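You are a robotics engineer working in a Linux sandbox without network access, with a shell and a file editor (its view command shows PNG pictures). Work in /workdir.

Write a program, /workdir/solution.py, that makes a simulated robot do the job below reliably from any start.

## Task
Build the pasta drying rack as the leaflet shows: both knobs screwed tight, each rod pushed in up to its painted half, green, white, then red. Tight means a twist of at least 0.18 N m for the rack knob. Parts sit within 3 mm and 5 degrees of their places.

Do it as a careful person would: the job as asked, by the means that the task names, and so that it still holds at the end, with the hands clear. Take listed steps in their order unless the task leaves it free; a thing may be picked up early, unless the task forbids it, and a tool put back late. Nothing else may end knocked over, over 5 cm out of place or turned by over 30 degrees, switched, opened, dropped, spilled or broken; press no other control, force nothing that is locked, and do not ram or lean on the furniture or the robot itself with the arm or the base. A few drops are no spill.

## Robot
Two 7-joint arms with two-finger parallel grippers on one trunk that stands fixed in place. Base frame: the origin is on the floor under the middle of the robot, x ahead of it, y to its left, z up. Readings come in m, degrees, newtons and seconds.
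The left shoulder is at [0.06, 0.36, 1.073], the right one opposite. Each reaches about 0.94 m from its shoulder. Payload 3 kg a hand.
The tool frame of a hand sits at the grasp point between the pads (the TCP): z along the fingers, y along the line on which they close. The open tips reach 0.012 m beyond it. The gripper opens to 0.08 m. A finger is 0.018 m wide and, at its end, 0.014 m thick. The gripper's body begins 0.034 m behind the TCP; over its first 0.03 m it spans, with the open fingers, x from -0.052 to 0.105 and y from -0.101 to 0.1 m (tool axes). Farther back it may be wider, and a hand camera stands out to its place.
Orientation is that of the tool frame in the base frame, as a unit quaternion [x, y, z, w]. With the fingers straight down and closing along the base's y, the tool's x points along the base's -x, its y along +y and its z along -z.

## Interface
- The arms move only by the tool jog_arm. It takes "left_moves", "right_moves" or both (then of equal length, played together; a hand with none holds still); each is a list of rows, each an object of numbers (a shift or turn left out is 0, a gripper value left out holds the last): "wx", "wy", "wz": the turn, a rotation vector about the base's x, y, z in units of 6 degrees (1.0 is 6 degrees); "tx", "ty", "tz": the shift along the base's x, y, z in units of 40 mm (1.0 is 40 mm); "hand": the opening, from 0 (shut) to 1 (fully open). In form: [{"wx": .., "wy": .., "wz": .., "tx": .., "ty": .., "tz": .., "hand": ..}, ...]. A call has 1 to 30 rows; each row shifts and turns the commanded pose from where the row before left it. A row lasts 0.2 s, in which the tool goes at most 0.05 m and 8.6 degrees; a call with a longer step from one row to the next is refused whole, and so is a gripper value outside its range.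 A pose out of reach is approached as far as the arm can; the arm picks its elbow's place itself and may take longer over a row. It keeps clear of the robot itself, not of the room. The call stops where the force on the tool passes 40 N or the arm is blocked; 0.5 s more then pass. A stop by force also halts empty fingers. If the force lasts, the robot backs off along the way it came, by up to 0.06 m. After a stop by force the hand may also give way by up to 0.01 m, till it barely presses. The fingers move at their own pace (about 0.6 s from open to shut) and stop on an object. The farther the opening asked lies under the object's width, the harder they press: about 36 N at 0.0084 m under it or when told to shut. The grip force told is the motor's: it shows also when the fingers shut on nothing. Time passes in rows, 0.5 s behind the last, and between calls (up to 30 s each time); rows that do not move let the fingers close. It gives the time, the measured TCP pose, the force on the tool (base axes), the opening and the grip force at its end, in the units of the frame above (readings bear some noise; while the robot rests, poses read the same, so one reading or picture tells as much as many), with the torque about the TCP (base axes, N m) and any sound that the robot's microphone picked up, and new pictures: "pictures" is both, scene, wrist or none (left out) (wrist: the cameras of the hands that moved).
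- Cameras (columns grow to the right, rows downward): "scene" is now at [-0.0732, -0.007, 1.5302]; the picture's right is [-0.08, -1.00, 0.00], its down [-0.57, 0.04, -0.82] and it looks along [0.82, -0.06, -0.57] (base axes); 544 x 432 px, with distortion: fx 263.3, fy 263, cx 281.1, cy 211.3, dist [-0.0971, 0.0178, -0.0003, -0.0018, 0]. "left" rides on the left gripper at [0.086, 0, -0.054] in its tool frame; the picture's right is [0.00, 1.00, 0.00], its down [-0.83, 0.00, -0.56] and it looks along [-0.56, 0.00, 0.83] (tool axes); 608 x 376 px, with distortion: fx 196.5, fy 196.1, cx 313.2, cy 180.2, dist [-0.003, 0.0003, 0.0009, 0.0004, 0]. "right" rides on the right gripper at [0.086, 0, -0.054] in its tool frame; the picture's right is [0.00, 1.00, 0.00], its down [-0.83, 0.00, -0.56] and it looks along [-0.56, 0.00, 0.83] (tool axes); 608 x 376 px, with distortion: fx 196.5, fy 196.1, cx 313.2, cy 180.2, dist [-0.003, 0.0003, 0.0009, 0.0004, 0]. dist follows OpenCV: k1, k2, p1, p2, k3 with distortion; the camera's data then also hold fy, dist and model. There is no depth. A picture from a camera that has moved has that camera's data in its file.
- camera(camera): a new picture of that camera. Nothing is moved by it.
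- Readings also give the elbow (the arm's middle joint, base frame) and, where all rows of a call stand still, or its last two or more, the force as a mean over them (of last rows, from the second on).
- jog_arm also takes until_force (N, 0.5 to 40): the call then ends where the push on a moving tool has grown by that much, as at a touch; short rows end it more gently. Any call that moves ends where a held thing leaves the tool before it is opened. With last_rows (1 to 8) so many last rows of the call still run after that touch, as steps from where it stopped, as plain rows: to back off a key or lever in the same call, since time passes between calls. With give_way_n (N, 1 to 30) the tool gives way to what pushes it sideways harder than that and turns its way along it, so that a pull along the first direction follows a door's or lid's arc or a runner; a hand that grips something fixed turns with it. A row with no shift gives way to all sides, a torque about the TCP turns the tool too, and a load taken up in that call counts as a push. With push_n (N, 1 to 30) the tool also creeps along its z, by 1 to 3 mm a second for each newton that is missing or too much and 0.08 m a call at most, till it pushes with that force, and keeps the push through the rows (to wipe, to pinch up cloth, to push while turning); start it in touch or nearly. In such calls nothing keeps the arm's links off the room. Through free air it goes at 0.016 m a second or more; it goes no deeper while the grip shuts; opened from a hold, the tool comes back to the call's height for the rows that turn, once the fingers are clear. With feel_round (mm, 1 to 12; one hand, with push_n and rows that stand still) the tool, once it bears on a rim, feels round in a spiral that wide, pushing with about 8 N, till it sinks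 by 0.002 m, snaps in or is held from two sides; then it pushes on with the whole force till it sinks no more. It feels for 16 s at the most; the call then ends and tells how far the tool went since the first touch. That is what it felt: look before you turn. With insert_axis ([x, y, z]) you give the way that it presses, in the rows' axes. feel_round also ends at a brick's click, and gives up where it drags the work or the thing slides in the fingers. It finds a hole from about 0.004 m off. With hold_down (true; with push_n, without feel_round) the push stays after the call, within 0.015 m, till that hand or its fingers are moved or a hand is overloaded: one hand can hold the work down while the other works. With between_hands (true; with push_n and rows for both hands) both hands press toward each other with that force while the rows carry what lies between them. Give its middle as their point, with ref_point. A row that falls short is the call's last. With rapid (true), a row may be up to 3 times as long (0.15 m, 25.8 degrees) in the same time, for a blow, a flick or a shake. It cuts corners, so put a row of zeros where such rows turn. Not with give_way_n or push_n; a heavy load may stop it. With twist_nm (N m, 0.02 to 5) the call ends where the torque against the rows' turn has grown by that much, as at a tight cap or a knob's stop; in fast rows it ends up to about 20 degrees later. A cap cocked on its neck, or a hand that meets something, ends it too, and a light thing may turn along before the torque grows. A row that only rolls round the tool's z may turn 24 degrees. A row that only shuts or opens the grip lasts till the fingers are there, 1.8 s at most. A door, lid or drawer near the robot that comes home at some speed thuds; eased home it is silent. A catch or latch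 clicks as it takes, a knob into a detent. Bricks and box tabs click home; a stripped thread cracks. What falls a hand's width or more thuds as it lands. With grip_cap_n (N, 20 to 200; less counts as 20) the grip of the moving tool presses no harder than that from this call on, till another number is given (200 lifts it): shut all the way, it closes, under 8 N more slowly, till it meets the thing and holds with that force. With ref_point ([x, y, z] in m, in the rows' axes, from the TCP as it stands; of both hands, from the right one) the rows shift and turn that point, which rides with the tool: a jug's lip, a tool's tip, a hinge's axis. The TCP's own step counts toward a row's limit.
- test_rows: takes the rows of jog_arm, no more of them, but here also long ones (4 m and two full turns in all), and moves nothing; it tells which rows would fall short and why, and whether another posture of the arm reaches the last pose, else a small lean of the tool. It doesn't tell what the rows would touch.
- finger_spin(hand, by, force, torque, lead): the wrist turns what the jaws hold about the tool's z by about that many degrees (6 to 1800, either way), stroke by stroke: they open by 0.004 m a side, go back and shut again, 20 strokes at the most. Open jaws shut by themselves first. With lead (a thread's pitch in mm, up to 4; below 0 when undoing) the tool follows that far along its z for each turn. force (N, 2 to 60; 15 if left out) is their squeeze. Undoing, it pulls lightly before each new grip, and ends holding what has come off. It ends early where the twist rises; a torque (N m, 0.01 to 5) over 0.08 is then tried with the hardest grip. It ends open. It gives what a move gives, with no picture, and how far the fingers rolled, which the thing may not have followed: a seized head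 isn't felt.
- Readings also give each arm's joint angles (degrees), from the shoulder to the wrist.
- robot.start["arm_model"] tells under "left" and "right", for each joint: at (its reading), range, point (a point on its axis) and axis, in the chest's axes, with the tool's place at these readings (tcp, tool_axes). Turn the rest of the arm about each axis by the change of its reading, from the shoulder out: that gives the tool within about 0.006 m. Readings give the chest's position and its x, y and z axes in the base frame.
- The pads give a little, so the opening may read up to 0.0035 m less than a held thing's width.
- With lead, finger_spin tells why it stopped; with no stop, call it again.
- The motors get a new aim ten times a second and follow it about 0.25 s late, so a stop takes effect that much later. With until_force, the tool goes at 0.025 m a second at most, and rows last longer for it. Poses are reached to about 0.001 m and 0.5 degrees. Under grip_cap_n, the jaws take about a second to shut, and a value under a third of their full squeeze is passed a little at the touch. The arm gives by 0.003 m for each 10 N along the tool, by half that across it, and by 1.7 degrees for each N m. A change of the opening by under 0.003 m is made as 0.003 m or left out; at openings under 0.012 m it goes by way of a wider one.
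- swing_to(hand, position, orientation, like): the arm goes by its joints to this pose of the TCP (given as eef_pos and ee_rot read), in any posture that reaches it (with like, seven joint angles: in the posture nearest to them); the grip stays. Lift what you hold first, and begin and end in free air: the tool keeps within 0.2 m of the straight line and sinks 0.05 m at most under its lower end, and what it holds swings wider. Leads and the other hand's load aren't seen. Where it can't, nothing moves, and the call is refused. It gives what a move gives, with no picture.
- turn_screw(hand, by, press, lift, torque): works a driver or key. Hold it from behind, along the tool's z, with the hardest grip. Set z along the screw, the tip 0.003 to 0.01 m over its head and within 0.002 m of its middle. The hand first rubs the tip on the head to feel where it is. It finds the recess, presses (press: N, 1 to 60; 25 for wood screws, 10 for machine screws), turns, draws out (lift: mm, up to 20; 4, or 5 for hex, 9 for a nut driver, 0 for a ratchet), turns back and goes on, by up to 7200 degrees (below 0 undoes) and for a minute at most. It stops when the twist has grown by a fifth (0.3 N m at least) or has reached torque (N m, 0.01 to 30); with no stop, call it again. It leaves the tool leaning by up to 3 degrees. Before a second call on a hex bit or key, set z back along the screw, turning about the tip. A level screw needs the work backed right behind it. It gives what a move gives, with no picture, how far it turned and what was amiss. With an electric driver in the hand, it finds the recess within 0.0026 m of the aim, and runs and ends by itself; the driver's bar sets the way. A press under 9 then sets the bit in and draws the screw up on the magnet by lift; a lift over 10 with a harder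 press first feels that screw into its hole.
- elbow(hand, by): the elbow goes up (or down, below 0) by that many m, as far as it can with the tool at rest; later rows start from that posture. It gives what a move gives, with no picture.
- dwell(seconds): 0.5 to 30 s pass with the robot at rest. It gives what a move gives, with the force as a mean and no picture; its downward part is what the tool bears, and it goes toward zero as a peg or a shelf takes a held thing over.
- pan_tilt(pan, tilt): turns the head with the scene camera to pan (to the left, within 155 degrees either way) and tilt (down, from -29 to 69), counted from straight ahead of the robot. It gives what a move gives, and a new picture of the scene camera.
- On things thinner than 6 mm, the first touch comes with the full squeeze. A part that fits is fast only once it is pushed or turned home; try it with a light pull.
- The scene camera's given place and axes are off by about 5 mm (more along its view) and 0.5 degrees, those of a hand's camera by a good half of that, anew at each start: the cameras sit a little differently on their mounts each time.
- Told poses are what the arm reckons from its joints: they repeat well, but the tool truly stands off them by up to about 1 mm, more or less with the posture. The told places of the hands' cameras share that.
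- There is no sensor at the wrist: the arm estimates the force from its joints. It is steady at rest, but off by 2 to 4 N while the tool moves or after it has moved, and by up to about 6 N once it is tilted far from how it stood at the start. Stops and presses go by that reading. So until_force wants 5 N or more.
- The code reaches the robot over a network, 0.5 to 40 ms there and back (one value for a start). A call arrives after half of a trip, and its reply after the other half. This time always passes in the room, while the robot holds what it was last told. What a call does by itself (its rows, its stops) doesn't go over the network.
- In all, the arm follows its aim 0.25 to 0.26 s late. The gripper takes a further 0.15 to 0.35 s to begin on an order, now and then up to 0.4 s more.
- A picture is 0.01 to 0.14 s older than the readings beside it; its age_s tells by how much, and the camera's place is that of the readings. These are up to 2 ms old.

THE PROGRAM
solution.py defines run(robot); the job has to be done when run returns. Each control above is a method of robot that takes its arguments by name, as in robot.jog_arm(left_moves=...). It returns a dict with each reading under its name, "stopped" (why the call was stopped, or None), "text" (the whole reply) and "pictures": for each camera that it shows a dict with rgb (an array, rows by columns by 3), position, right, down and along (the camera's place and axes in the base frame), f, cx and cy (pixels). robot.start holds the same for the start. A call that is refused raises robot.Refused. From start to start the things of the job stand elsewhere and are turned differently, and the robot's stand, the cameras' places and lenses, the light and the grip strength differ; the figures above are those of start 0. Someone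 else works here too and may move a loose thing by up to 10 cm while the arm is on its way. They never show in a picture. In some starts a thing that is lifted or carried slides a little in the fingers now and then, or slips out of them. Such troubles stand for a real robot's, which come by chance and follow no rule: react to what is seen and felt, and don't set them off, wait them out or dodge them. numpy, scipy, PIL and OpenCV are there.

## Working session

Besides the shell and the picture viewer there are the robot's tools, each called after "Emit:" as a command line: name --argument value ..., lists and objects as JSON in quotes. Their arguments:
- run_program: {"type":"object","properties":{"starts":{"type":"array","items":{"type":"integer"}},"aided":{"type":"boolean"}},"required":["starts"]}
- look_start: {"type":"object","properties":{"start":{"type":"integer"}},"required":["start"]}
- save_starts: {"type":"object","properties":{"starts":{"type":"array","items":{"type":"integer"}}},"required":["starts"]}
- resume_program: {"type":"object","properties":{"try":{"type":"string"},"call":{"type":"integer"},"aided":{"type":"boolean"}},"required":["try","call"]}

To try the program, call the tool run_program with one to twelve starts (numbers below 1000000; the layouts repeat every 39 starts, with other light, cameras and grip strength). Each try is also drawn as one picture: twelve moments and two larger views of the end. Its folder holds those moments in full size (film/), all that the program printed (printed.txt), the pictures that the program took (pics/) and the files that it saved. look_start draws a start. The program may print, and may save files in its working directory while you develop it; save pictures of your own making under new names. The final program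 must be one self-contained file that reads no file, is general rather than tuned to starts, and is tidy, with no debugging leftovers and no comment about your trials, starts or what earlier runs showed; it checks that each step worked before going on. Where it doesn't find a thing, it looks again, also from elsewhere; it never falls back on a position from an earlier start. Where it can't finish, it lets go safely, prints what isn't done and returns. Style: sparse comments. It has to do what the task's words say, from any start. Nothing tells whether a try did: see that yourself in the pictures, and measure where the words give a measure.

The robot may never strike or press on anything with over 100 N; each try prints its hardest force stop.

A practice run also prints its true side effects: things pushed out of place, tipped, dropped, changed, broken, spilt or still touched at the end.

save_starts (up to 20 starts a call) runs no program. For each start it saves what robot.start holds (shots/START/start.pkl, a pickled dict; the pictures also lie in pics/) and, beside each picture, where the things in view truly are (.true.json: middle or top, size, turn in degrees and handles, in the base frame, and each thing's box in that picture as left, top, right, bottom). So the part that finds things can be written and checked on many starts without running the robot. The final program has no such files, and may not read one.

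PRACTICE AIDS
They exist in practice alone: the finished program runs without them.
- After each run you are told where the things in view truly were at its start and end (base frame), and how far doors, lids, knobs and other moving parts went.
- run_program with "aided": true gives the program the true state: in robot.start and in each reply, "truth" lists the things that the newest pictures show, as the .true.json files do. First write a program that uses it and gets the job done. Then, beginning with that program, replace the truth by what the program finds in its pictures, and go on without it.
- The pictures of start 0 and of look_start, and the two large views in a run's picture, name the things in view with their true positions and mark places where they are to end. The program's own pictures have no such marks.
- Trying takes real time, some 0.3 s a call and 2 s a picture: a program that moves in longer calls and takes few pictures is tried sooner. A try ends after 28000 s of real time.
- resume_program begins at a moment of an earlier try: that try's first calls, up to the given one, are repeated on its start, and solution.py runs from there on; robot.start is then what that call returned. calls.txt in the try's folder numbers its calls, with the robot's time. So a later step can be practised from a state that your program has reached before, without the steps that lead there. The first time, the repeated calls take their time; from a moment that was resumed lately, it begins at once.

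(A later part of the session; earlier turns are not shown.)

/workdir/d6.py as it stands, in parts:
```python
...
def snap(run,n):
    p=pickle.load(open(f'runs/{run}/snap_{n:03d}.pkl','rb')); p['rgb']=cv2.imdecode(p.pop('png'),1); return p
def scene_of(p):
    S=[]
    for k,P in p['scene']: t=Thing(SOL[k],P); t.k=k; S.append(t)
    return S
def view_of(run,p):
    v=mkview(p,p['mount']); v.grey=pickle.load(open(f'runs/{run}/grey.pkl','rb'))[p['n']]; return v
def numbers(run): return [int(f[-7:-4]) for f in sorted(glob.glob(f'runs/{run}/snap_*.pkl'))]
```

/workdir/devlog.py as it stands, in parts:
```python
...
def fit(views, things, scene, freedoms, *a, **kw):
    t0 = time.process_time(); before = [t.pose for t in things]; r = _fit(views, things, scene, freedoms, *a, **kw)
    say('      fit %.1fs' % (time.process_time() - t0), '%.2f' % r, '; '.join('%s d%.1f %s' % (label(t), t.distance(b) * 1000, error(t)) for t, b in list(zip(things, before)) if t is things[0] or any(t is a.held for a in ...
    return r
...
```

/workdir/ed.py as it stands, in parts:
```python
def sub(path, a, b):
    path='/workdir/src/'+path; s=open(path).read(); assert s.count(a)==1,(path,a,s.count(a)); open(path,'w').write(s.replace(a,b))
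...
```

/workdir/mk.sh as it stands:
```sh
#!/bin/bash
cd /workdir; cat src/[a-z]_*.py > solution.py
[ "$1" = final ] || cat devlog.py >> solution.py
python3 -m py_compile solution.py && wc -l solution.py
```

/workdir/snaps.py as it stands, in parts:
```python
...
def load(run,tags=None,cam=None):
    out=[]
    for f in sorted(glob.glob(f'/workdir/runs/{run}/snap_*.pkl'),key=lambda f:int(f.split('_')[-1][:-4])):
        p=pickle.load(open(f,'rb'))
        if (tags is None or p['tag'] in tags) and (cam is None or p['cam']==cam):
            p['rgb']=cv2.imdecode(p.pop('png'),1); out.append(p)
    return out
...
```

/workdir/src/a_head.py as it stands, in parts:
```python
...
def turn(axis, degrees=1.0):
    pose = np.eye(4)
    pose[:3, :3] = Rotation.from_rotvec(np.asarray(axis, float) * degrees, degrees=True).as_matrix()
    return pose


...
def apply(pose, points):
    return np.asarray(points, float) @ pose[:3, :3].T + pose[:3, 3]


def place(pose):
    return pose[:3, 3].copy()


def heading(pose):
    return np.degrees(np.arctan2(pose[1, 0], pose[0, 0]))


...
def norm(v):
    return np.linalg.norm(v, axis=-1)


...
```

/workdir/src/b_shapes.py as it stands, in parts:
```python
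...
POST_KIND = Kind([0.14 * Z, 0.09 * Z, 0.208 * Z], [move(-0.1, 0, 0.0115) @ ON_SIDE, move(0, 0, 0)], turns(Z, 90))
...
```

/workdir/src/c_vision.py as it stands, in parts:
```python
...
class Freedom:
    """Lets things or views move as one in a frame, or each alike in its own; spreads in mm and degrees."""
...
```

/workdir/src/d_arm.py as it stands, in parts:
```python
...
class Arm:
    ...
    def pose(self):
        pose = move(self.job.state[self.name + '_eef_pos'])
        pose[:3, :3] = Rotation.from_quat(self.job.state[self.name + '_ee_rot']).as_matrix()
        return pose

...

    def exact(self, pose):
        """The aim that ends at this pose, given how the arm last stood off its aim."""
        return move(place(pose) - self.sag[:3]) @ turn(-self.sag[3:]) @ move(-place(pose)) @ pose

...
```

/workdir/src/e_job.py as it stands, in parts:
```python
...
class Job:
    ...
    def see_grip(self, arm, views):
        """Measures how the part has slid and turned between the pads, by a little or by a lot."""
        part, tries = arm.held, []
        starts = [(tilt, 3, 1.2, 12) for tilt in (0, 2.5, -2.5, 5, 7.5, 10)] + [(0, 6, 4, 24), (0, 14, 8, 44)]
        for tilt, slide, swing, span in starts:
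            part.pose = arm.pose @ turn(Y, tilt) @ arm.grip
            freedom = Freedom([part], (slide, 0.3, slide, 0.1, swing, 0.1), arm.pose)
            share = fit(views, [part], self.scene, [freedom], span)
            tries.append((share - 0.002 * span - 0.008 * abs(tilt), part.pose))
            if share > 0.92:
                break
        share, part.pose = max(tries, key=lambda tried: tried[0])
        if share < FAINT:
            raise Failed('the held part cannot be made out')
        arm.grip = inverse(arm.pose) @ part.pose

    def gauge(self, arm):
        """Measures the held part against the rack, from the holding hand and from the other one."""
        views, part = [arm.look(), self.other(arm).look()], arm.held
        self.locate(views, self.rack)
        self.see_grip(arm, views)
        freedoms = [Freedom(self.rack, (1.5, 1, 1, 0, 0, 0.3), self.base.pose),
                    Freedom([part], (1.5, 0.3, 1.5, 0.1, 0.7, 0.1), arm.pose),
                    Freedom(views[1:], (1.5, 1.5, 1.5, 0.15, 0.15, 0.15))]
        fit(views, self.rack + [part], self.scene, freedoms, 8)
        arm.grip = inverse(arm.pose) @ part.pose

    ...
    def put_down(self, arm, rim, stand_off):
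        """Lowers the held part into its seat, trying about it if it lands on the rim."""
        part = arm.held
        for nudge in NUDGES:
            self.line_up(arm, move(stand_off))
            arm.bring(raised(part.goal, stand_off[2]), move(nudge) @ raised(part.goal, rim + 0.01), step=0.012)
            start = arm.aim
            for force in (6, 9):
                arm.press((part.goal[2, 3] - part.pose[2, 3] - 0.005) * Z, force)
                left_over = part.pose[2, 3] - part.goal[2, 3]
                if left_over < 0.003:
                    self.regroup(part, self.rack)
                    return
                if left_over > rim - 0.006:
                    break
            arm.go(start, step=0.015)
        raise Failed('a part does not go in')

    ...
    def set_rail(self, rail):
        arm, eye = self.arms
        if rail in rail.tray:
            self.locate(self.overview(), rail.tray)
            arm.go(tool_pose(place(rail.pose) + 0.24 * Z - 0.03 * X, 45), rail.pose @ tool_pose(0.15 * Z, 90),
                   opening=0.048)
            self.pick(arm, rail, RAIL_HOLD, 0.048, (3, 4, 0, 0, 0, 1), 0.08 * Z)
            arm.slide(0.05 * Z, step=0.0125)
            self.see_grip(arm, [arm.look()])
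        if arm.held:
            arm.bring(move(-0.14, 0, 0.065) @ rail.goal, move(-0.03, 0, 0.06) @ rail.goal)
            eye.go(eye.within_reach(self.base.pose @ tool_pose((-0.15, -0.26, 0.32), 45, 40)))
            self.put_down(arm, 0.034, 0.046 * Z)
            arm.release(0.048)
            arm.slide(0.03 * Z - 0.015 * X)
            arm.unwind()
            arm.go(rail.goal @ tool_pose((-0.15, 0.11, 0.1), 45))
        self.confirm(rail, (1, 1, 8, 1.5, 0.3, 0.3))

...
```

```bash
cd /workdir; cat s2.py; cat mkdrop.py; cat plan4.txt; cat ed.py; cat lg.sh; ls -d runs/023* | head -20
```

```text
import glob,re,sys
for r in sys.argv[1:]:
  for f in sorted(glob.glob(f'runs/{r}_start*/log.txt')):
    out=[];last=''
    for l in open(f):
        m=re.search(r'base d\S+ err\[(\S+) (\S+)\] (\S+); (post|rail) d\S+ err\[(\S+) (\S+) (\S+)\] (\S+)( tilt\d+)?',l)
        if m: last='%s(%.1f,%.1f,%.1f%s)'%(m[4][0],float(m[5])-float(m[1]),float(m[6])-float(m[2]),float(m[8])-float(m[3]),(m[9] or '').replace(' tilt',' t'))
        m=re.search(r'put_down \[\S+ \S+ (\S+)\] e \[(\S+) (\S+) (\S+)\].*as much as was asked',l)
        if m: out.append(last+'%.0f'%float(m[1])); last='+'
    print(f[5:-8].replace('_start',':'),*out[:7])
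# dev only: builds a solution.py that lets go of a part on purpose, to practise the recovery
import pickle,sys,subprocess
plan=eval(open(sys.argv[1]).read())
key={}
for i,v in plan.items():
    d=pickle.load(open(f'shots/{i}/start.pkl','rb')); key[tuple(d['left_eef_pos'])]=v
subprocess.run(['./mk.sh'])
open('solution.py','a').write('''
PLAN=%r
def drop_build(self):
    what,index,shift,tilt=PLAN[tuple(self.robot.start['left_eef_pos'])]
    assert self.attempt(self.survey)
    part=dict(post=self.posts,knob=self.knobs,rail=[self.rail],rod=self.rods)[what][index]
    class Done(Exception): pass
    pick=Job.pick; count=[0]
    def picked(job,arm,p,*a,**k):
        pick(job,arm,p,*a,**k)
        if p is not part or sys._getframe(1).f_code.co_name=='retrieve': return
        count[0]+=1
        if count[0]>1:
            if what in ('knob','rod'):
                arm.slide(0.04*Z); job.see_grip(arm,[arm.look()]); raise Done
            return
        arm.slide(max(shift[2],0.08)*Z,step=0.015)
        arm.go(move(place(arm.aim)+[*shift[:2],min(shift[2]-0.08,0)])@turn(tilt)@move(-place(arm.aim))@arm.aim,step=0.03)
        arm.held=None; arm.fingers(min(arm.opening+0.03,0.08)); arm.go(arm.aim@move(-0.03*Z),rapid=True); arm.call('dwell',seconds=1); arm.fingers(0)
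        raise Failed('let go on purpose')
    Job.pick=picked
    _plan=Job.plan_retrieval
    def plan(job,p):
        t0=time.process_time(); r=_plan(job,p); arm,pose,hold,way,target=r
        say('PLAN %%.0fs'%%(time.process_time()-t0),arm.name,error(p),'hold',fm(place(hold)*1000,0),fm(hold[:3,2],2),'tool z',fm((pose@hold)[:3,2],2),'x',fm((pose@hold)[:3,0],2),'to',None if target is None else fm(place(target)*1000,0)); return r
    Job.plan_retrieval=plan
    try:
        for name,*step in list(self.steps())[1:]:
            if what=='rod' and step[-1] is not part: continue
            ok=self.attempt(*step)
            if step[-1] is part or not ok: print(what,'DONE' if ok else 'GAVE UP',name); break
    except Done: print(what,'recovered')
Job.build=drop_build
'''%key)
{0:('post',0,(-.03,-.15,.08),(20,0,0)),1:('post',1,(-.05,-.05,.08),(0,15,0)),2:('post',0,(0,-.3,.08),(0,0,0)),3:('post',1,(-.02,.05,.06),(0,0,0)),7:('post',0,(-.02,-.2,.08),(-20,0,0)),
4:('rail',0,(0,0,.1),(0,-50,0)),5:('rail',0,(.02,0,.2),(0,-30,0)),9:('rail',0,(-.04,0,.12),(0,-60,10)),
6:('knob',0,(-.05,-.15,.08),(0,40,0)),8:('knob',0,(.12,-.25,.09),(-40,0,0)),10:('knob',0,(.0,.14,.05),(0,45,0)),16:('knob',0,(.05,-.3,.24),(0,0,0))}
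def sub(path, a, b):
    path='/workdir/src/'+path; s=open(path).read(); assert s.count(a)==1,(path,a,s.count(a)); open(path,'w').write(s.replace(a,b))
def between(path, a, b, new):
    path='/workdir/src/'+path; s=open(path).read(); i=s.index(a); j=s.index(b,i) if b else len(s); open(path,'w').write(s[:i]+new+s[j:])
#!/bin/bash
# lg.sh rundir from to
sed -n "$2,$3p" runs/$1/log.txt | sed -E -e 's/ q \[[^]]*\]//' -e 's/stopped in row ([0-9]+) \((left|right) hand\): /STOP\1 /' -e 's/the force on the tool changed by as much as was asked; the commanded pose.*/force/' -e 's/(left|right) hand out of reach.*/OOR/' | cut -c1-${4:-150}
runs/023_start0
runs/023_start1
runs/023_start10
runs/023_start16
runs/023_start2
runs/023_start3
runs/023_start4
runs/023_start5
runs/023_start6
runs/023_start7
runs/023_start8
runs/023_start9
```

```bash
cd /workdir; export OMP_NUM_THREADS=1; python3 s2.py 016 021 023; grep -n "put_down\|FAILED" runs/023_start3/log.txt | head -50 | cut -c1-200
```

```text
016:103 p(-0.5,-0.8,0.0)975 r(1.1,0.5,0.6)982
016:104 p(-0.6,-0.5,-0.1)976 p(-0.1,-0.2,0.0)975 r(-0.2,-0.4,0.1)982
016:107 p(-0.5,-0.1,1.1)975 p(0.3,-0.1,-0.1)975 r(-0.1,-0.4,0.1)982
016:113 p(-0.6,0.6,-0.8)976 p(-0.1,0.8,-0.3)975 r(0.8,-0.1,0.2)982
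016:116 p(-0.7,0.5,0.3)976 p(-0.5,-0.3,0.0)976 r(0.1,0.3,0.4)983
016:44 p(-0.4,0.4,-0.2)975 p(-0.1,0.5,0.1)976 r(-0.6,0.4,0.1)982
016:62 p(-0.3,0.6,0.0)976 p(0.0,-0.1,-0.2)975 r(0.8,1.4,0.1)982
016:73 p(0.0,0.4,-0.7)975 p(-0.3,-0.7,-0.7)974 r(0.6,0.5,0.2)982
016:80 p(0.6,0.4,0.0)974 p(0.2,0.6,-0.4)975 r(-0.1,0.0,-0.0)981
016:84 p(0.5,0.8,-1.0)975 p(-0.4,-0.1,0.0 t1)975 r(0.7,-0.1,0.5)982
016:92 p(0.0,0.9,-0.1)976 p(-0.2,-0.5,-0.3)975 r(0.8,0.7,0.4)982
016:98 p(0.6,0.1,0.2)975 p(0.3,-0.2,0.0)976 r(0.8,0.6,0.2)982
021:119 p(0.6,0.3,-0.2)975 p(-0.3,0.7,-0.2)975 r(0.3,0.3,0.3)982
021:124 p(-0.4,-0.2,-0.3)975 p(-0.5,0.2,0.2)975 r(0.2,-0.4,0.3)982
021:126 p(-0.1,0.3,-0.6)976 r(0.4,1.1,0.2)982
021:130 p(-0.1,0.5,0.1)974 r(0.6,0.3,-0.3)982
021:133 p(0.1,-0.4,-0.4)974 p(-0.4,0.1,-0.2)976 r(0.5,-0.1,0.2)982
021:136 p(-0.6,0.7,0.0)975 p(0.6,0.7,-0.3)974
021:138 p(0.3,1.2,-0.8)975 p(0.2,0.3,-0.1)975 r(0.0,0.2,0.4)982
021:142 p(-0.6,0.7,0.5)1001 p(-0.7,0.6,0.0)975 r(0.1,0.2,0.3)981
021:145 p(0.7,0.2,0.6)975 p(0.6,0.5,0.3)975 r(1.9,0.5,0.3)982
021:147 p(0.3,1.0,-0.1)975 p(0.2,0.2,0.0)976 r(0.3,0.4,0.4)982
021:150 p(0.0,0.4,0.2)975 p(0.2,-0.2,0.3)975 r(-0.9,-0.8,0.0)982
021:155 p(0.2,1.1,0.7)976 p(-0.8,0.5,1.0 t1)1007 p(-0.1,0.5,0.1)1007 r(1.1,1.0,0.3)982
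023:0
023:1 p(0.1,-0.6,0.0)976
023:10 p(0.1,1.1,0.7)975 p(-0.2,0.6,-0.1)976 r(1.1,0.5,0.5)982
023:16 p(-0.2,-0.3,1.0)975 p(0.1,-0.4,0.4)975 r(0.0,-0.7,-0.2)982
023:2
023:3 p(0.1,0.3,1.1 t1)1002 p(0.9,0.3,2.0)1002 p(0.5,0.9,2.9)1006 p(1.2,0.6,3.8)1006 p(1.1,0.0,3.7)1006 p(1.0,0.5,4.0 t1)1006 p(1.7,0.0,3.9)1003
023:4 p(0.0,0.9,0.9)977 p(-0.5,0.1,0.1)975
023:5 p(-0.6,-0.1,-1.0)986 p(-0.5,0.6,0.2)975
023:6 p(-0.4,0.3,-0.2)976 p(0.0,0.2,-0.1)975 r(-0.5,-1.0,-0.2)982
023:7
023:8 p(0.8,1.0,-1.2)1001 p(0.6,0.3,-1.7)974 p(0.2,0.4,-0.2)975 r(0.9,0.7,0.0)982
023:9 p(-0.7,-0.2,-0.3 t1)975 p(-0.2,0.4,0.0)975
38:35 t47 l put_down/line_up [791.1 -6.5 1034.7] e [-0.6 -0.9 0.3] [0.2 0.0 0.1] F [1 -0 -1] Tz 0.07 o7.6 q [31 42 -6 70 1 47 7] 
44:40 t51 l set_post/put_down [818.9 -6.5 1015.7] e [-0.5 -1.0 0.6] [-0.0 -0.1 0.1] F [1 0 1] Tz 0.12 o7.6 q [30 49 -6 59 2 49 6] 
45:41 t53 l set_post/put_down [818.9 -6.4 1002.5] e [-0.5 -0.9 33.3] [0.1 -0.2 0.2] F [1 -0 1] Tz 0.13 o7.6 q [30 50 -6 60 2 48 6] stopped in row 7 (left hand): the force on the tool changed by as muc
46:42 t54 l set_post/put_down [818.7 -6.6 1014.4] e [-0.7 -1.1 -0.7] [-0.0 -0.1 0.2] F [0 -0 -1] Tz 0.07 o7.6 q [29 49 -6 60 2 49 6] 
47:43 t54 l put_down/line_up [791.1 -5.8 1031.2] e [-0.1 -0.3 -2.9] [0.1 -0.0 0.2] F [1 1 -2] Tz 0.08 o7.6 q [31 41 -6 70 1 46 7] 
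53:48 t58 l set_post/put_down [818.8 -6.3 1015.4] e [-0.6 -1.2 -0.6] [-0.1 -0.1 0.2] F [0 -1 1] Tz 0.16 o7.6 q [29 49 -5 60 2 49 6] 
54:49 t60 l set_post/put_down [819.1 -6.2 1002.4] e [-0.3 -1.1 32.3] [0.0 -0.2 0.3] F [2 -0 3] Tz 0.17 o7.6 q [29 50 -5 60 2 48 6] stopped in row 6 (left hand): the force on the tool changed by as muc
55:50 t61 l set_post/put_down [818.7 -6.1 1015.4] e [-0.7 -1.0 -0.6] [-0.1 -0.1 0.2] F [1 0 -1] Tz 0.01 o7.6 q [29 49 -5 60 2 49 6] 
56:51 t62 l put_down/line_up [791.0 -6.5 1034.8] e [-0.2 -1.3 -0.2] [-0.1 -0.1 0.2] F [-0 -1 -1] Tz 0.12 o7.6 q [31 41 -6 70 1 46 7] 
62:56 t67 l set_post/put_down [821.4 -6.9 1016.4] e [-0.1 -1.8 0.3] [0.1 -0.0 0.2] F [0 1 -1] Tz -0.03 o7.6 q [29 50 -5 59 1 49 6] 
63:57 t68 l set_post/put_down [821.4 -6.9 1006.3] e [-0.1 -1.8 36.7] [0.1 -0.0 0.2] F [1 -1 1] Tz 0.22 o7.6 q [29 50 -5 59 1 48 6] stopped in row 5 (left hand): the force on the tool changed by as muc
64:58 t69 l set_post/put_down [821.6 -6.7 1015.5] e [0.1 -1.6 -0.6] [0.1 0.1 0.2] F [-1 1 -1] Tz 0.07 o7.6 q [29 50 -5 59 1 49 6] 
65:59 t70 l put_down/line_up [789.8 -6.6 1034.7] e [-0.5 -1.4 -0.4] [0.1 -0.0 0.2] F [-1 0 0] Tz -0.03 o7.6 q [31 41 -5 71 0 46 8] 
71:64 t74 l set_post/put_down [815.0 -5.6 1016.3] e [-0.3 -1.2 -0.4] [0.3 0.1 -0.0] F [3 0 0] Tz 0.09 o7.2 q [29 48 -5 62 1 48 6] 
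72:65 t76 l set_post/put_down [815.3 -6.0 1006.3] e [-0.0 -1.6 36.3] [0.3 0.1 -0.0] F [2 -2 1] Tz 0.16 o7.2 q [29 48 -5 63 1 47 7] stopped in row 5 (left hand): the force on the tool changed by as muc
73:66 t76 l set_post/put_down [815.1 -6.1 1016.0] e [-0.2 -1.7 -0.7] [0.3 0.1 -0.0] F [1 -0 -1] Tz 0.07 o7.2 q [29 48 -5 62 1 48 6] 
74:67 t77 l put_down/line_up [790.6 -5.8 1036.1] e [0.5 -1.3 0.4] [0.3 0.1 -0.0] F [0 -1 -0] Tz 0.13 o7.2 q [31 41 -5 71 0 46 8] 
80:72 t81 l set_post/put_down [817.3 -2.4 1015.5] e [0.2 -1.3 -0.5] [0.3 -0.0 0.1] F [0 0 0] Tz 0.19 o7.2 q [29 48 -5 63 1 47 7] 
81:73 t83 l set_post/put_down [817.4 -2.4 1006.3] e [0.3 -1.3 35.9] [0.3 -0.0 0.1] F [2 0 1] Tz 0.0 o7.2 q [29 48 -5 63 1 46 7] stopped in row 5 (left hand): the force on the tool changed by as much a
82:74 t84 l set_post/put_down [817.5 -2.6 1016.1] e [0.4 -1.5 0.1] [0.3 -0.0 0.1] F [2 -0 -3] Tz -0.01 o7.2 q [29 48 -5 62 1 47 7] 
83:75 t85 l put_down/line_up [788.8 -5.4 1034.9] e [-0.1 -1.2 -0.1] [0.2 -0.1 0.0] F [0 -1 -0] Tz 0.14 o7.2 q [31 40 -5 72 0 44 8] 
89:80 t89 l set_post/put_down [817.6 -9.0 1016.5] e [-0.2 -2.2 0.1] [-0.0 0.0 0.1] F [0 -2 -2] Tz 0.1 o7.2 q [29 49 -4 60 1 48 7] 
90:81 t90 l set_post/put_down [818.1 -8.5 1006.2] e [0.3 -1.7 36.6] [0.1 0.2 0.2] F [0 -0 1] Tz 0.1 o7.2 q [29 49 -4 61 1 47 7] stopped in row 5 (left hand): the force on the tool changed by as much a
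91:82 t91 l set_post/put_down [817.8 -8.5 1016.1] e [-0.0 -1.7 -0.3] [0.0 0.3 0.1] F [1 1 -1] Tz 0.01 o7.2 q [29 49 -4 60 1 49 7] 
92:FAILED a part does not go in
100:90 t108 l put_down/line_up [786.8 -5.6 1034.7] e [0.6 -1.6 -0.7] [0.3 0.2 0.2] F [0 -0 -1] Tz 0.12 o7.2 q [32 40 -6 72 1 45 8] 
106:95 t112 l set_post/put_down [817.6 -6.0 1016.0] e [0.2 -2.1 -0.2] [-0.1 -0.1 0.1] F [1 -0 0] Tz 0.29 o7.2 q [30 48 -6 62 2 47 7] 
107:96 t113 l set_post/put_down [817.2 -5.5 1002.8] e [-0.2 -1.6 33.0] [0.1 -0.0 0.1] F [-1 1 3] Tz 0.15 o7.2 q [30 48 -6 63 2 46 7] stopped in row 5 (left hand): the force on the tool changed by as m
108:97 t114 l set_post/put_down [817.5 -6.4 1015.7] e [0.1 -2.5 -0.5] [-0.1 0.0 0.2] F [1 -1 -2] Tz 0.16 o7.2 q [30 48 -5 62 2 47 7] 
109:98 t115 l put_down/line_up [785.8 -4.8 1032.8] e [0.0 -0.8 -2.4] [0.1 0.1 0.2] F [2 -2 -1] Tz 0.17 o7.2 q [31 40 -6 74 1 44 8] 
115:103 t119 l set_post/put_down [817.9 -5.7 1016.4] e [-0.1 -1.7 -0.1] [0.2 -0.1 -0.0] F [0 -0 -1] Tz 0.07 o7.2 q [30 48 -5 61 1 48 7] 
116:104 t121 l set_post/put_down [818.3 -6.1 1002.6] e [0.3 -2.1 32.7] [0.2 -0.1 -0.0] F [0 0 2] Tz 0.14 o7.2 q [30 49 -5 62 1 46 7] stopped in row 6 (left hand): the force on the tool changed by as m
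117:105 t122 l set_post/put_down [818.0 -6.1 1016.0] e [-0.0 -2.1 -0.5] [0.2 -0.1 -0.0] F [1 -1 -2] Tz 0.15 o7.2 q [30 48 -5 61 1 48 7] 
118:106 t122 l put_down/line_up [786.5 -5.8 1033.3] e [0.1 -1.8 -2.2] [0.3 -0.0 -0.1] F [1 -0 -1] Tz 0.16 o7.2 q [31 40 -6 73 0 45 9] 
124:111 t126 l set_post/put_down [821.1 -5.8 1015.9] e [0.1 -2.1 -0.3] [0.0 -0.1 -0.0] F [1 -0 -0] Tz 0.03 o7.2 q [29 49 -5 60 1 48 8] 
125:112 t128 l set_post/put_down [821.1 -6.0 1006.1] e [0.1 -2.3 36.3] [0.0 -0.1 -0.0] F [-0 -0 0] Tz 0.15 o7.2 q [29 49 -5 61 1 47 8] stopped in row 5 (left hand): the force on the tool changed by as
126:113 t128 l set_post/put_down [821.1 -5.9 1016.1] e [0.1 -2.2 -0.1] [0.1 0.0 -0.0] F [0 -2 -3] Tz 0.01 o7.2 q [29 49 -5 60 1 48 8] 
127:114 t129 l put_down/line_up [786.2 -5.2 1033.0] e [-0.2 -1.3 -2.2] [0.2 0.0 -0.0] F [0 0 -2] Tz 0.11 o7.2 q [31 40 -6 73 0 44 9] 
133:119 t133 l set_post/put_down [814.2 -6.2 1015.8] e [-0.5 -2.4 -0.1] [-0.2 0.1 -0.1] F [1 -0 1] Tz 0.23 o7.2 q [29 47 -5 63 1 47 8] 
134:120 t135 l set_post/put_down [814.5 -6.4 1006.1] e [-0.2 -2.6 36.4] [-0.2 0.1 -0.1] F [1 0 1] Tz 0.04 o7.2 q [29 48 -5 64 1 46 8] stopped in row 5 (left hand): the force on the tool changed by as 
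135:121 t136 l set_post/put_down [814.5 -5.8 1015.4] e [-0.2 -2.0 -0.5] [-0.1 0.2 -0.1] F [1 -0 -2] Tz 0.04 o7.2 q [29 47 -5 63 1 47 8] 
136:122 t136 l put_down/line_up [785.7 -5.8 1035.1] e [-0.3 -1.9 0.2] [-0.1 0.2 -0.1] F [-0 -1 -1] Tz -0.02 o7.2 q [31 40 -5 73 -0 44 9] 
142:127 t140 l set_post/put_down [817.7 -2.4 1015.4] e [-0.3 -1.4 -0.6] [-0.1 -0.0 0.2] F [1 1 -0] Tz 0.06 o7.2 q [29 48 -5 63 0 46 8] 
143:128 t142 l set_post/put_down [817.9 -2.8 1006.1] e [-0.1 -1.8 35.8] [-0.1 -0.0 0.2] F [1 1 2] Tz 0.2 o7.2 q [29 48 -5 63 0 46 8] stopped in row 5 (left hand): the force on the tool changed by as m
144:129 t143 l set_post/put_down [817.8 -2.6 1016.1] e [-0.2 -1.6 0.1] [-0.1 -0.0 0.2] F [0 -0 -3] Tz 0.06 o7.2 q [29 48 -5 63 0 47 8] 
145:130 t144 l put_down/line_up [786.1 -5.5 1032.7] e [-0.3 -1.5 -2.3] [0.1 0.1 0.3] F [0 -1 -1] Tz 0.2 o7.2 q [31 40 -5 74 -1 44 10] 
151:135 t148 l set_post/put_down [817.9 -9.6 1015.5] e [-0.4 -2.3 -0.4] [-0.1 -0.2 0.3] F [0 1 1] Tz 0.24 o7.2 q [30 49 -5 61 -0 47 9] 
152:136 t149 l set_post/put_down [818.3 -9.6 1006.1] e [-0.0 -2.3 36.2] [-0.1 -0.2 0.3] F [1 -0 2] Tz 0.08 o7.2 q [29 49 -5 62 -0 46 9] stopped in row 5 (left hand): the force on the tool changed by a
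153:137 t150 l set_post/put_down [818.1 -9.7 1015.6] e [-0.2 -2.4 -0.3] [-0.0 -0.2 0.4] F [1 -0 -2] Tz -0.01 o7.2 q [29 49 -5 61 -0 48 9] 
154:FAILED a part does not go in
```

```bash
cd /workdir; export OMP_NUM_THREADS=1; cat > y1.py <<'EOF'
import pickle,glob,sys,numpy as np
from scipy.spatial.transform import Rotation as R
for f in sorted(glob.glob(f'runs/{sys.argv[1]}/snap_*.pkl'))[:int(sys.argv[2])]:
    p=pickle.load(open(f,'rb'))
    if p['cam']!='left': continue
    s=p['state']; M=R.from_quat(s['left_ee_rot']).as_matrix(); y=M[:,1]
    T=[t for t in p['truth'] if t['name']=='rack post']; B=[t for t in p['truth'] if t['name']=='pasta rack base']
    t=min(T,key=lambda t:np.linalg.norm(np.array(t['centre'])[:2]-s['left_eef_pos'][:2])) if T else None
    est=[ps for l,ps in p['scene'] if l=='post'][0]
    print(p['n'],p['tag'],'toolyaw %.1f'%np.degrees(np.arctan2(-y[0],y[1])),t and (t['centre'],t['yaw'],t['tilt']),'base',B and B[0]['yaw'],'est %.1f'%np.degrees(np.arctan2(est[1,0],est[0,0])),'o',s['left_opening'])
EOF
python3 y1.py 023_start3 50; python3 y1.py 023_start8 22
```

```text
4 drop_build/survey toolyaw -0.0 ([0.739, 0.398, 0.89], -90.0, 0) base -90.0 est 0.0 o 0.0799
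9 drop_build/survey toolyaw -49.8 ([0.739, 0.398, 0.89], -90.0, 0) base -90.0 est 0.1 o 0.0799
18 drop_build/survey toolyaw 45.0 ([0.739, 0.398, 0.89], -90.0, 0) base -90.0 est 0.1 o 0.0799
22 set_post/overview toolyaw 0.1 ([0.739, 0.398, 0.89], -90.0, 0) base -90.0 est 0.1 o 0.0799
26 set_post/pick toolyaw -19.9 ([0.739, 0.398, 0.89], -90.0, 0) base -90.0 est 0.2 o 0.04
31 drop_build/set_post toolyaw -19.7 ([0.739, 0.397, 0.966], -91.0, 0) base -90.0 est 0.3 o 0.0076
37 line_up/gauge toolyaw -19.6 ([0.793, -0.007, 0.941], -91.0, 1) base -90.0 est 0.4 o 0.0076
45 line_up/gauge toolyaw -19.6 ([0.791, -0.008, 0.94], -92.0, 0) base -90.0 est 0.3 o 0.0076
53 line_up/gauge toolyaw -19.6 ([0.792, -0.008, 0.941], -93.0, 0) base -90.0 est 0.2 o 0.0076
61 line_up/gauge toolyaw -19.6 ([0.791, -0.008, 0.94], -94.0, 0) base -90.0 est 0.1 o 0.0076
69 line_up/gauge toolyaw -19.6 ([0.792, -0.007, 0.942], -94.0, 0) base -90.0 est 0.0 o 0.0072
77 line_up/gauge toolyaw -19.0 ([0.791, -0.008, 0.941], -94.0, 1) base -90.0 est 0.4 o 0.0072
92 line_up/gauge toolyaw -19.0 ([0.787, -0.007, 0.941], -94.0, 0) base -90.0 est 0.3 o 0.0072
100 line_up/gauge toolyaw -19.1 ([0.787, -0.008, 0.941], -94.0, 1) base -90.0 est 0.1 o 0.0072
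108 line_up/gauge toolyaw -19.0 ([0.787, -0.007, 0.941], -94.0, 0) base -90.0 est -0.0 o 0.0072
116 line_up/gauge toolyaw -18.6 ([0.788, -0.008, 0.941], -94.0, 0) base -90.0 est 0.2 o 0.0072
124 line_up/gauge toolyaw -18.6 ([0.787, -0.008, 0.941], -94.0, 0) base -90.0 est 0.1 o 0.0072
132 line_up/gauge toolyaw -18.1 ([0.788, -0.007, 0.941], -93.0, 1) base -90.0 est 0.5 o 0.0072
4 drop_build/survey toolyaw 0.1 ([0.739, 0.298, 0.89], -90.0, 0) base -90.0 est 0.0 o 0.0801
9 drop_build/survey toolyaw -50.0 ([0.739, 0.298, 0.89], -90.0, 0) base -90.0 est 0.0 o 0.0801
18 drop_build/survey toolyaw 45.0 ([0.739, 0.298, 0.89], -90.0, 0) base -90.0 est 0.0 o 0.0801
22 set_post/overview toolyaw 0.0 ([0.739, 0.298, 0.89], -90.0, 0) base -90.0 est 0.1 o 0.0801
26 set_post/pick toolyaw -38.0 ([0.739, 0.298, 0.89], -90.0, 0) base -90.0 est 0.0 o 0.0399
31 drop_build/set_post toolyaw -38.0 ([0.739, 0.297, 0.966], -90.0, 0) base -90.0 est -0.0 o 0.0073
37 line_up/gauge toolyaw -37.8 ([0.735, -0.108, 0.941], -89.0, 0) base -90.0 est 0.2 o 0.0073
45 line_up/gauge toolyaw -37.4 ([0.736, -0.108, 0.94], -89.0, 0) base -90.0 est 0.6 o 0.0073
55 confirm/overview toolyaw 0.2 ([0.811, 0.298, 0.89], -90.0, 0) base -90.0 est 0.1 o 0.0403
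59 set_post/pick toolyaw -14.8 ([0.811, 0.298, 0.89], -90.0, 0) base -90.0 est 0.2 o 0.0403
64 drop_build/set_post toolyaw -14.9 ([0.811, 0.297, 0.965], -90.0, 0) base -90.0 est 0.2 o 0.0073
70 line_up/gauge toolyaw -14.9 ([0.82, 0.172, 0.94], -90.0, 0) base -90.0 est 0.2 o 0.0073
80 confirm/overview toolyaw -0.1 ([0.82, 0.173, 0.881], -90.0, 0) base -90.0 est 0.3 o 0.0403
84 set_rail/pick toolyaw 90.4 ([0.82, 0.173, 0.881], -90.0, 0) base -90.0 est 0.1 o 0.0483
89 drop_build/set_rail toolyaw 90.0 ([0.82, 0.173, 0.881], -90.0, 0) base -90.0 est 0.1 o 0.0259
94 line_up/gauge toolyaw 90.1 ([0.82, 0.173, 0.881], -90.0, 0) base -90.0 est 0.1 o 0.0259
```

```bash
cd /workdir; cat d6.py; cat d8.py; cat g1.py
```

```text
from dev import *
SOL=dict(base=BASE, post=POST, rail=RAIL, knob=KNOB, green=ROD[GREEN], white=ROD[WHITE], red=ROD[RED], rod=ROD[OTHER], pboard=POST_BOARD, rboard=RAIL_BOARD, dboard=ROD_BOARD)
def snap(run,n):
    p=pickle.load(open(f'runs/{run}/snap_{n:03d}.pkl','rb')); p['rgb']=cv2.imdecode(p.pop('png'),1); return p
def scene_of(p):
    S=[]
    for k,P in p['scene']: t=Thing(SOL[k],P); t.k=k; S.append(t)
    return S
def view_of(run,p):
    v=mkview(p,p['mount']); v.grey=pickle.load(open(f'runs/{run}/grey.pkl','rb'))[p['n']]; return v
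def numbers(run): return [int(f[-7:-4]) for f in sorted(glob.glob(f'runs/{run}/snap_*.pkl'))]
from d6 import *
spots=np.mgrid[0.58:0.98:0.008,-0.4:0.62:0.008,TABLE:TABLE+1].reshape(3,-1).T
l=lambda g:[np.log(g[0]/g[2]),np.log(g[0]/g[1]),np.log(g[1])]
for run in sorted(glob.glob(f'runs/{sys.argv[1]}_start*')):
    run=run[5:]; R={'left':[],'right':[]}; G={'left':[],'right':[]}; out={}
    for f in sorted(glob.glob(f'runs/{run}/snap_*.pkl')):
        p=snap(run,int(f[-7:-4])); S=scene_of(p); v=mkview(p,p['mount'],S,G[p['cam']]); out[p['n']]=v.grey
        R[p['cam']].append(l(v.grey))
    pickle.dump(out,open(f'runs/{run}/grey.pkl','wb'))
    print(run[4:],*[f'{h[0]} RB first {a[0][0]:.2f} {np.min(a,0)[0]:.2f}..{np.max(a,0)[0]:.2f} G {np.exp(np.min(a,0)[2]):.0f}..{np.exp(np.max(a,0)[2]):.0f} |' for h,a in R.items()])
from d6 import *
import re
for run in sys.argv[1:]:
  for n in numbers(run):
    p=snap(run,n)
    if 'face_rod' not in p['tag']: continue
    v=view_of(run,p); S=scene_of(p); base=S[0]
    tool=v.hands[0].pose
    rods=[t for t in S if t.k in('green','white','red') and t.pose[2,3]>0.9]
    rod=min(rods,key=lambda t:abs((inverse(base.pose)@t.pose)[1,3]-(inverse(base.pose)@tool@move(0,0,0))[1,3]))
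    rack=[base]+[t for t in S if t is not rod and t is not base and (t.k in('post','rail','knob') or t in rods)]
    fit([v],rack,S,[Freedom(rack,(3,3,0,0,0,.7),base.pose)])
    y=round((inverse(base.pose)@rod.pose)[1,3]/HOLE_PITCH)*HOLE_PITCH
    goal=base.pose@move(0,y,RAIL_HEIGHT)
    T=[x for x in p['truth'] if 'drying rod' in x['name']]
    x=min(T,key=lambda x:norm(np.array(x['centre'])-place(goal))*0+norm((np.array(x['centre'])-place(goal))[1:]))
    true=-apply(inverse(goal),x['centre'])[0]
    out=[]
    for back in (0,.015,.03,.045,.06):
        rod.pose=goal@turn(Y,-2)@move(-back*X)
        s=fit([v],[rod],S,[Freedom([rod],(6,.3,.3,0,.2,.5),rod.pose)],16)
        out.append('%.2f@%4.1f'%(s,-(inverse(goal)@rod.pose)[0,3]*1000))
    print(run[9:],n,rod.k[0],'true %4.1f'%(true*1000),*out)
```

```bash
cd /workdir; export OMP_NUM_THREADS=1; ./mk.sh; python3 d8.py 023 >/dev/null; cat > y2.py <<'EOF'
from d6 import *
spin=float(sys.argv[1])
for run in sys.argv[2:]:
  N=numbers(run); out=[]
  for n,m in zip(N,N[1:]):
    p=snap(run,n)
    if 'gauge' not in p['tag'] or p['cam']!='left' or m!=n+2: continue
    q=snap(run,m); S=scene_of(p); views=[view_of(run,p),view_of(run,q)]; tool=views[0].hands[0].pose
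    posts=[t for t in S if t.k=='post' and norm(apply(t.pose,0.208*Z)-place(tool))<0.03 and t.pose[2,3]>0.8]
    if not posts: continue
    part=posts[0]
    T=min([t for t in p['truth'] if t['name']=='rack post'],key=lambda t:norm(np.array(t['centre'])-apply(part.pose,0.1145*Z)))
    part.pose=part.pose@turn(Z,-heading(part.pose))
    a=fit(views,[part],S,[Freedom([part],(3,.3,3,.1,1.2,.1),tool),Freedom([part],(0,0,0,0,0,spin))],12); h1=heading(part.pose)
    rack=[S[0]]+[t for t in S if t.k=='post' and t is not part and t.pose[2,3]<0.77]
    b=fit(views,rack+[part],S,[Freedom(rack,(1.5,1,1,0,0,.3),S[0].pose),Freedom([part],(1.5,.3,1.5,.1,.7,.1),tool),Freedom(views[1:],(1.5,1.5,1.5,.15,.15,.15)),Freedom([part],(0,0,0,0,0,spin/2))],8)
    out.append('%d: %.1f %.1f'%(T['yaw']+90,h1,heading(part.pose)))
  print(run,' | '.join(out))
EOF
python3 y2.py 3 023_start3 023_start8 023_start10 023_start16 021_start142 021_start155 021_start145 021_start138 021_start133 021_start124 021_start136 021_start150
```

```text
1438 solution.py
023_start3 -1: -0.7 -1.3 | -2: -1.4 -1.9 | -3: -2.1 -2.4 | -4: -3.0 -3.4 | -4: -3.7 -4.1 | -4: -3.2 -3.8 | -4: -3.2 -3.7 | -4: -3.3 -3.7 | -4: -3.2 -3.7 | -4: -2.4 -3.3 | -4: -2.8 -3.3 | -3: -2.4 -2.7
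023_start8 1: -0.0 -0.2 | 1: 0.9 0.7 | 0: 0.3 -0.2
023_start10 -1: -0.6 -1.0 | 0: 0.0 -0.2
023_start16 0: 0.1 -0.2 | 0: 0.2 -0.1
021_start142 1: 1.1 0.7 | 1: 1.7 0.6
021_start155 0: -0.2 -0.3 | 0: 0.7 0.0 | 1: 0.6 0.2
021_start145 0: -0.2 -0.4 | 1: 1.1 0.9
021_start138 1: 0.3 0.0 | 0: 0.3 0.3
021_start133 1: 0.6 0.1 | 1: 1.1 0.8
021_start124 1: 0.3 0.1 | 1: 1.2 1.0
021_start136 0: 0.7 0.1 | 0: 0.7 0.0
021_start150 0: -0.0 -0.5 | 0: 0.5 0.4
```

```bash
cd /workdir; export OMP_NUM_THREADS=1; cat > e30.py <<'EOF'
from ed import *
sub('e_job.py','''            freedom = Freedom([part], (slide, 0.3, slide, 0.1, swing, 0.1), arm.pose)
            share = fit(views, [part], self.scene, [freedom], span)
''','''            share = fit(views, [part], self.scene, arm.slips(slide, swing), span)
''')
sub('e_job.py','''                    Freedom([part], (1.5, 0.3, 1.5, 0.1, 0.7, 0.1), arm.pose),
                    Freedom(views[1:], (1.5, 1.5, 1.5, 0.15, 0.15, 0.15))]
        fit(views, self.rack + [part], self.scene, freedoms, 8)
''','''                    Freedom(views[1:], (1.5, 1.5, 1.5, 0.15, 0.15, 0.15))]
        fit(views, self.rack + [part], self.scene, freedoms + arm.slips(1.5, 0.7), 8)
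''')
sub('d_arm.py','''    def exact(self, pose):''','''    def slips(self, slide, swing):
        """How the held part may have moved: along the pads, and a post also about its round stud."""
        return [Freedom([self.held], (slide, 0.3, slide, 0.1, swing, 0.1), self.pose),
                Freedom([self.held], (0, 0, 0, 0, 0, 2.5 * (self.held.kind is POST_KIND)))]

    def exact(self, pose):''')
sub('e_job.py','if left_over > rim - 0.006:','if left_over > rim - 0.003:')
sub('e_job.py','self.put_down(arm, 0.034, 0.046 * Z)','self.put_down(arm, 0.034, 0.046 * Z)')
EOF
python3 e30.py; grep -n "put_down.*as much" runs/0{15,16,21}_start*/log.txt | grep set_rail | awk '{print $7}' | sort | uniq -c | sort -k2 | tail -8; python3 mkdrop.py plan4.txt
```

```text
      3 981.9]
      3 982.0]
      1 982.1]
      1 982.2]
      5 982.3]
      3 982.4]
      1 982.5]
      2 982.8]
1441 solution.py
```

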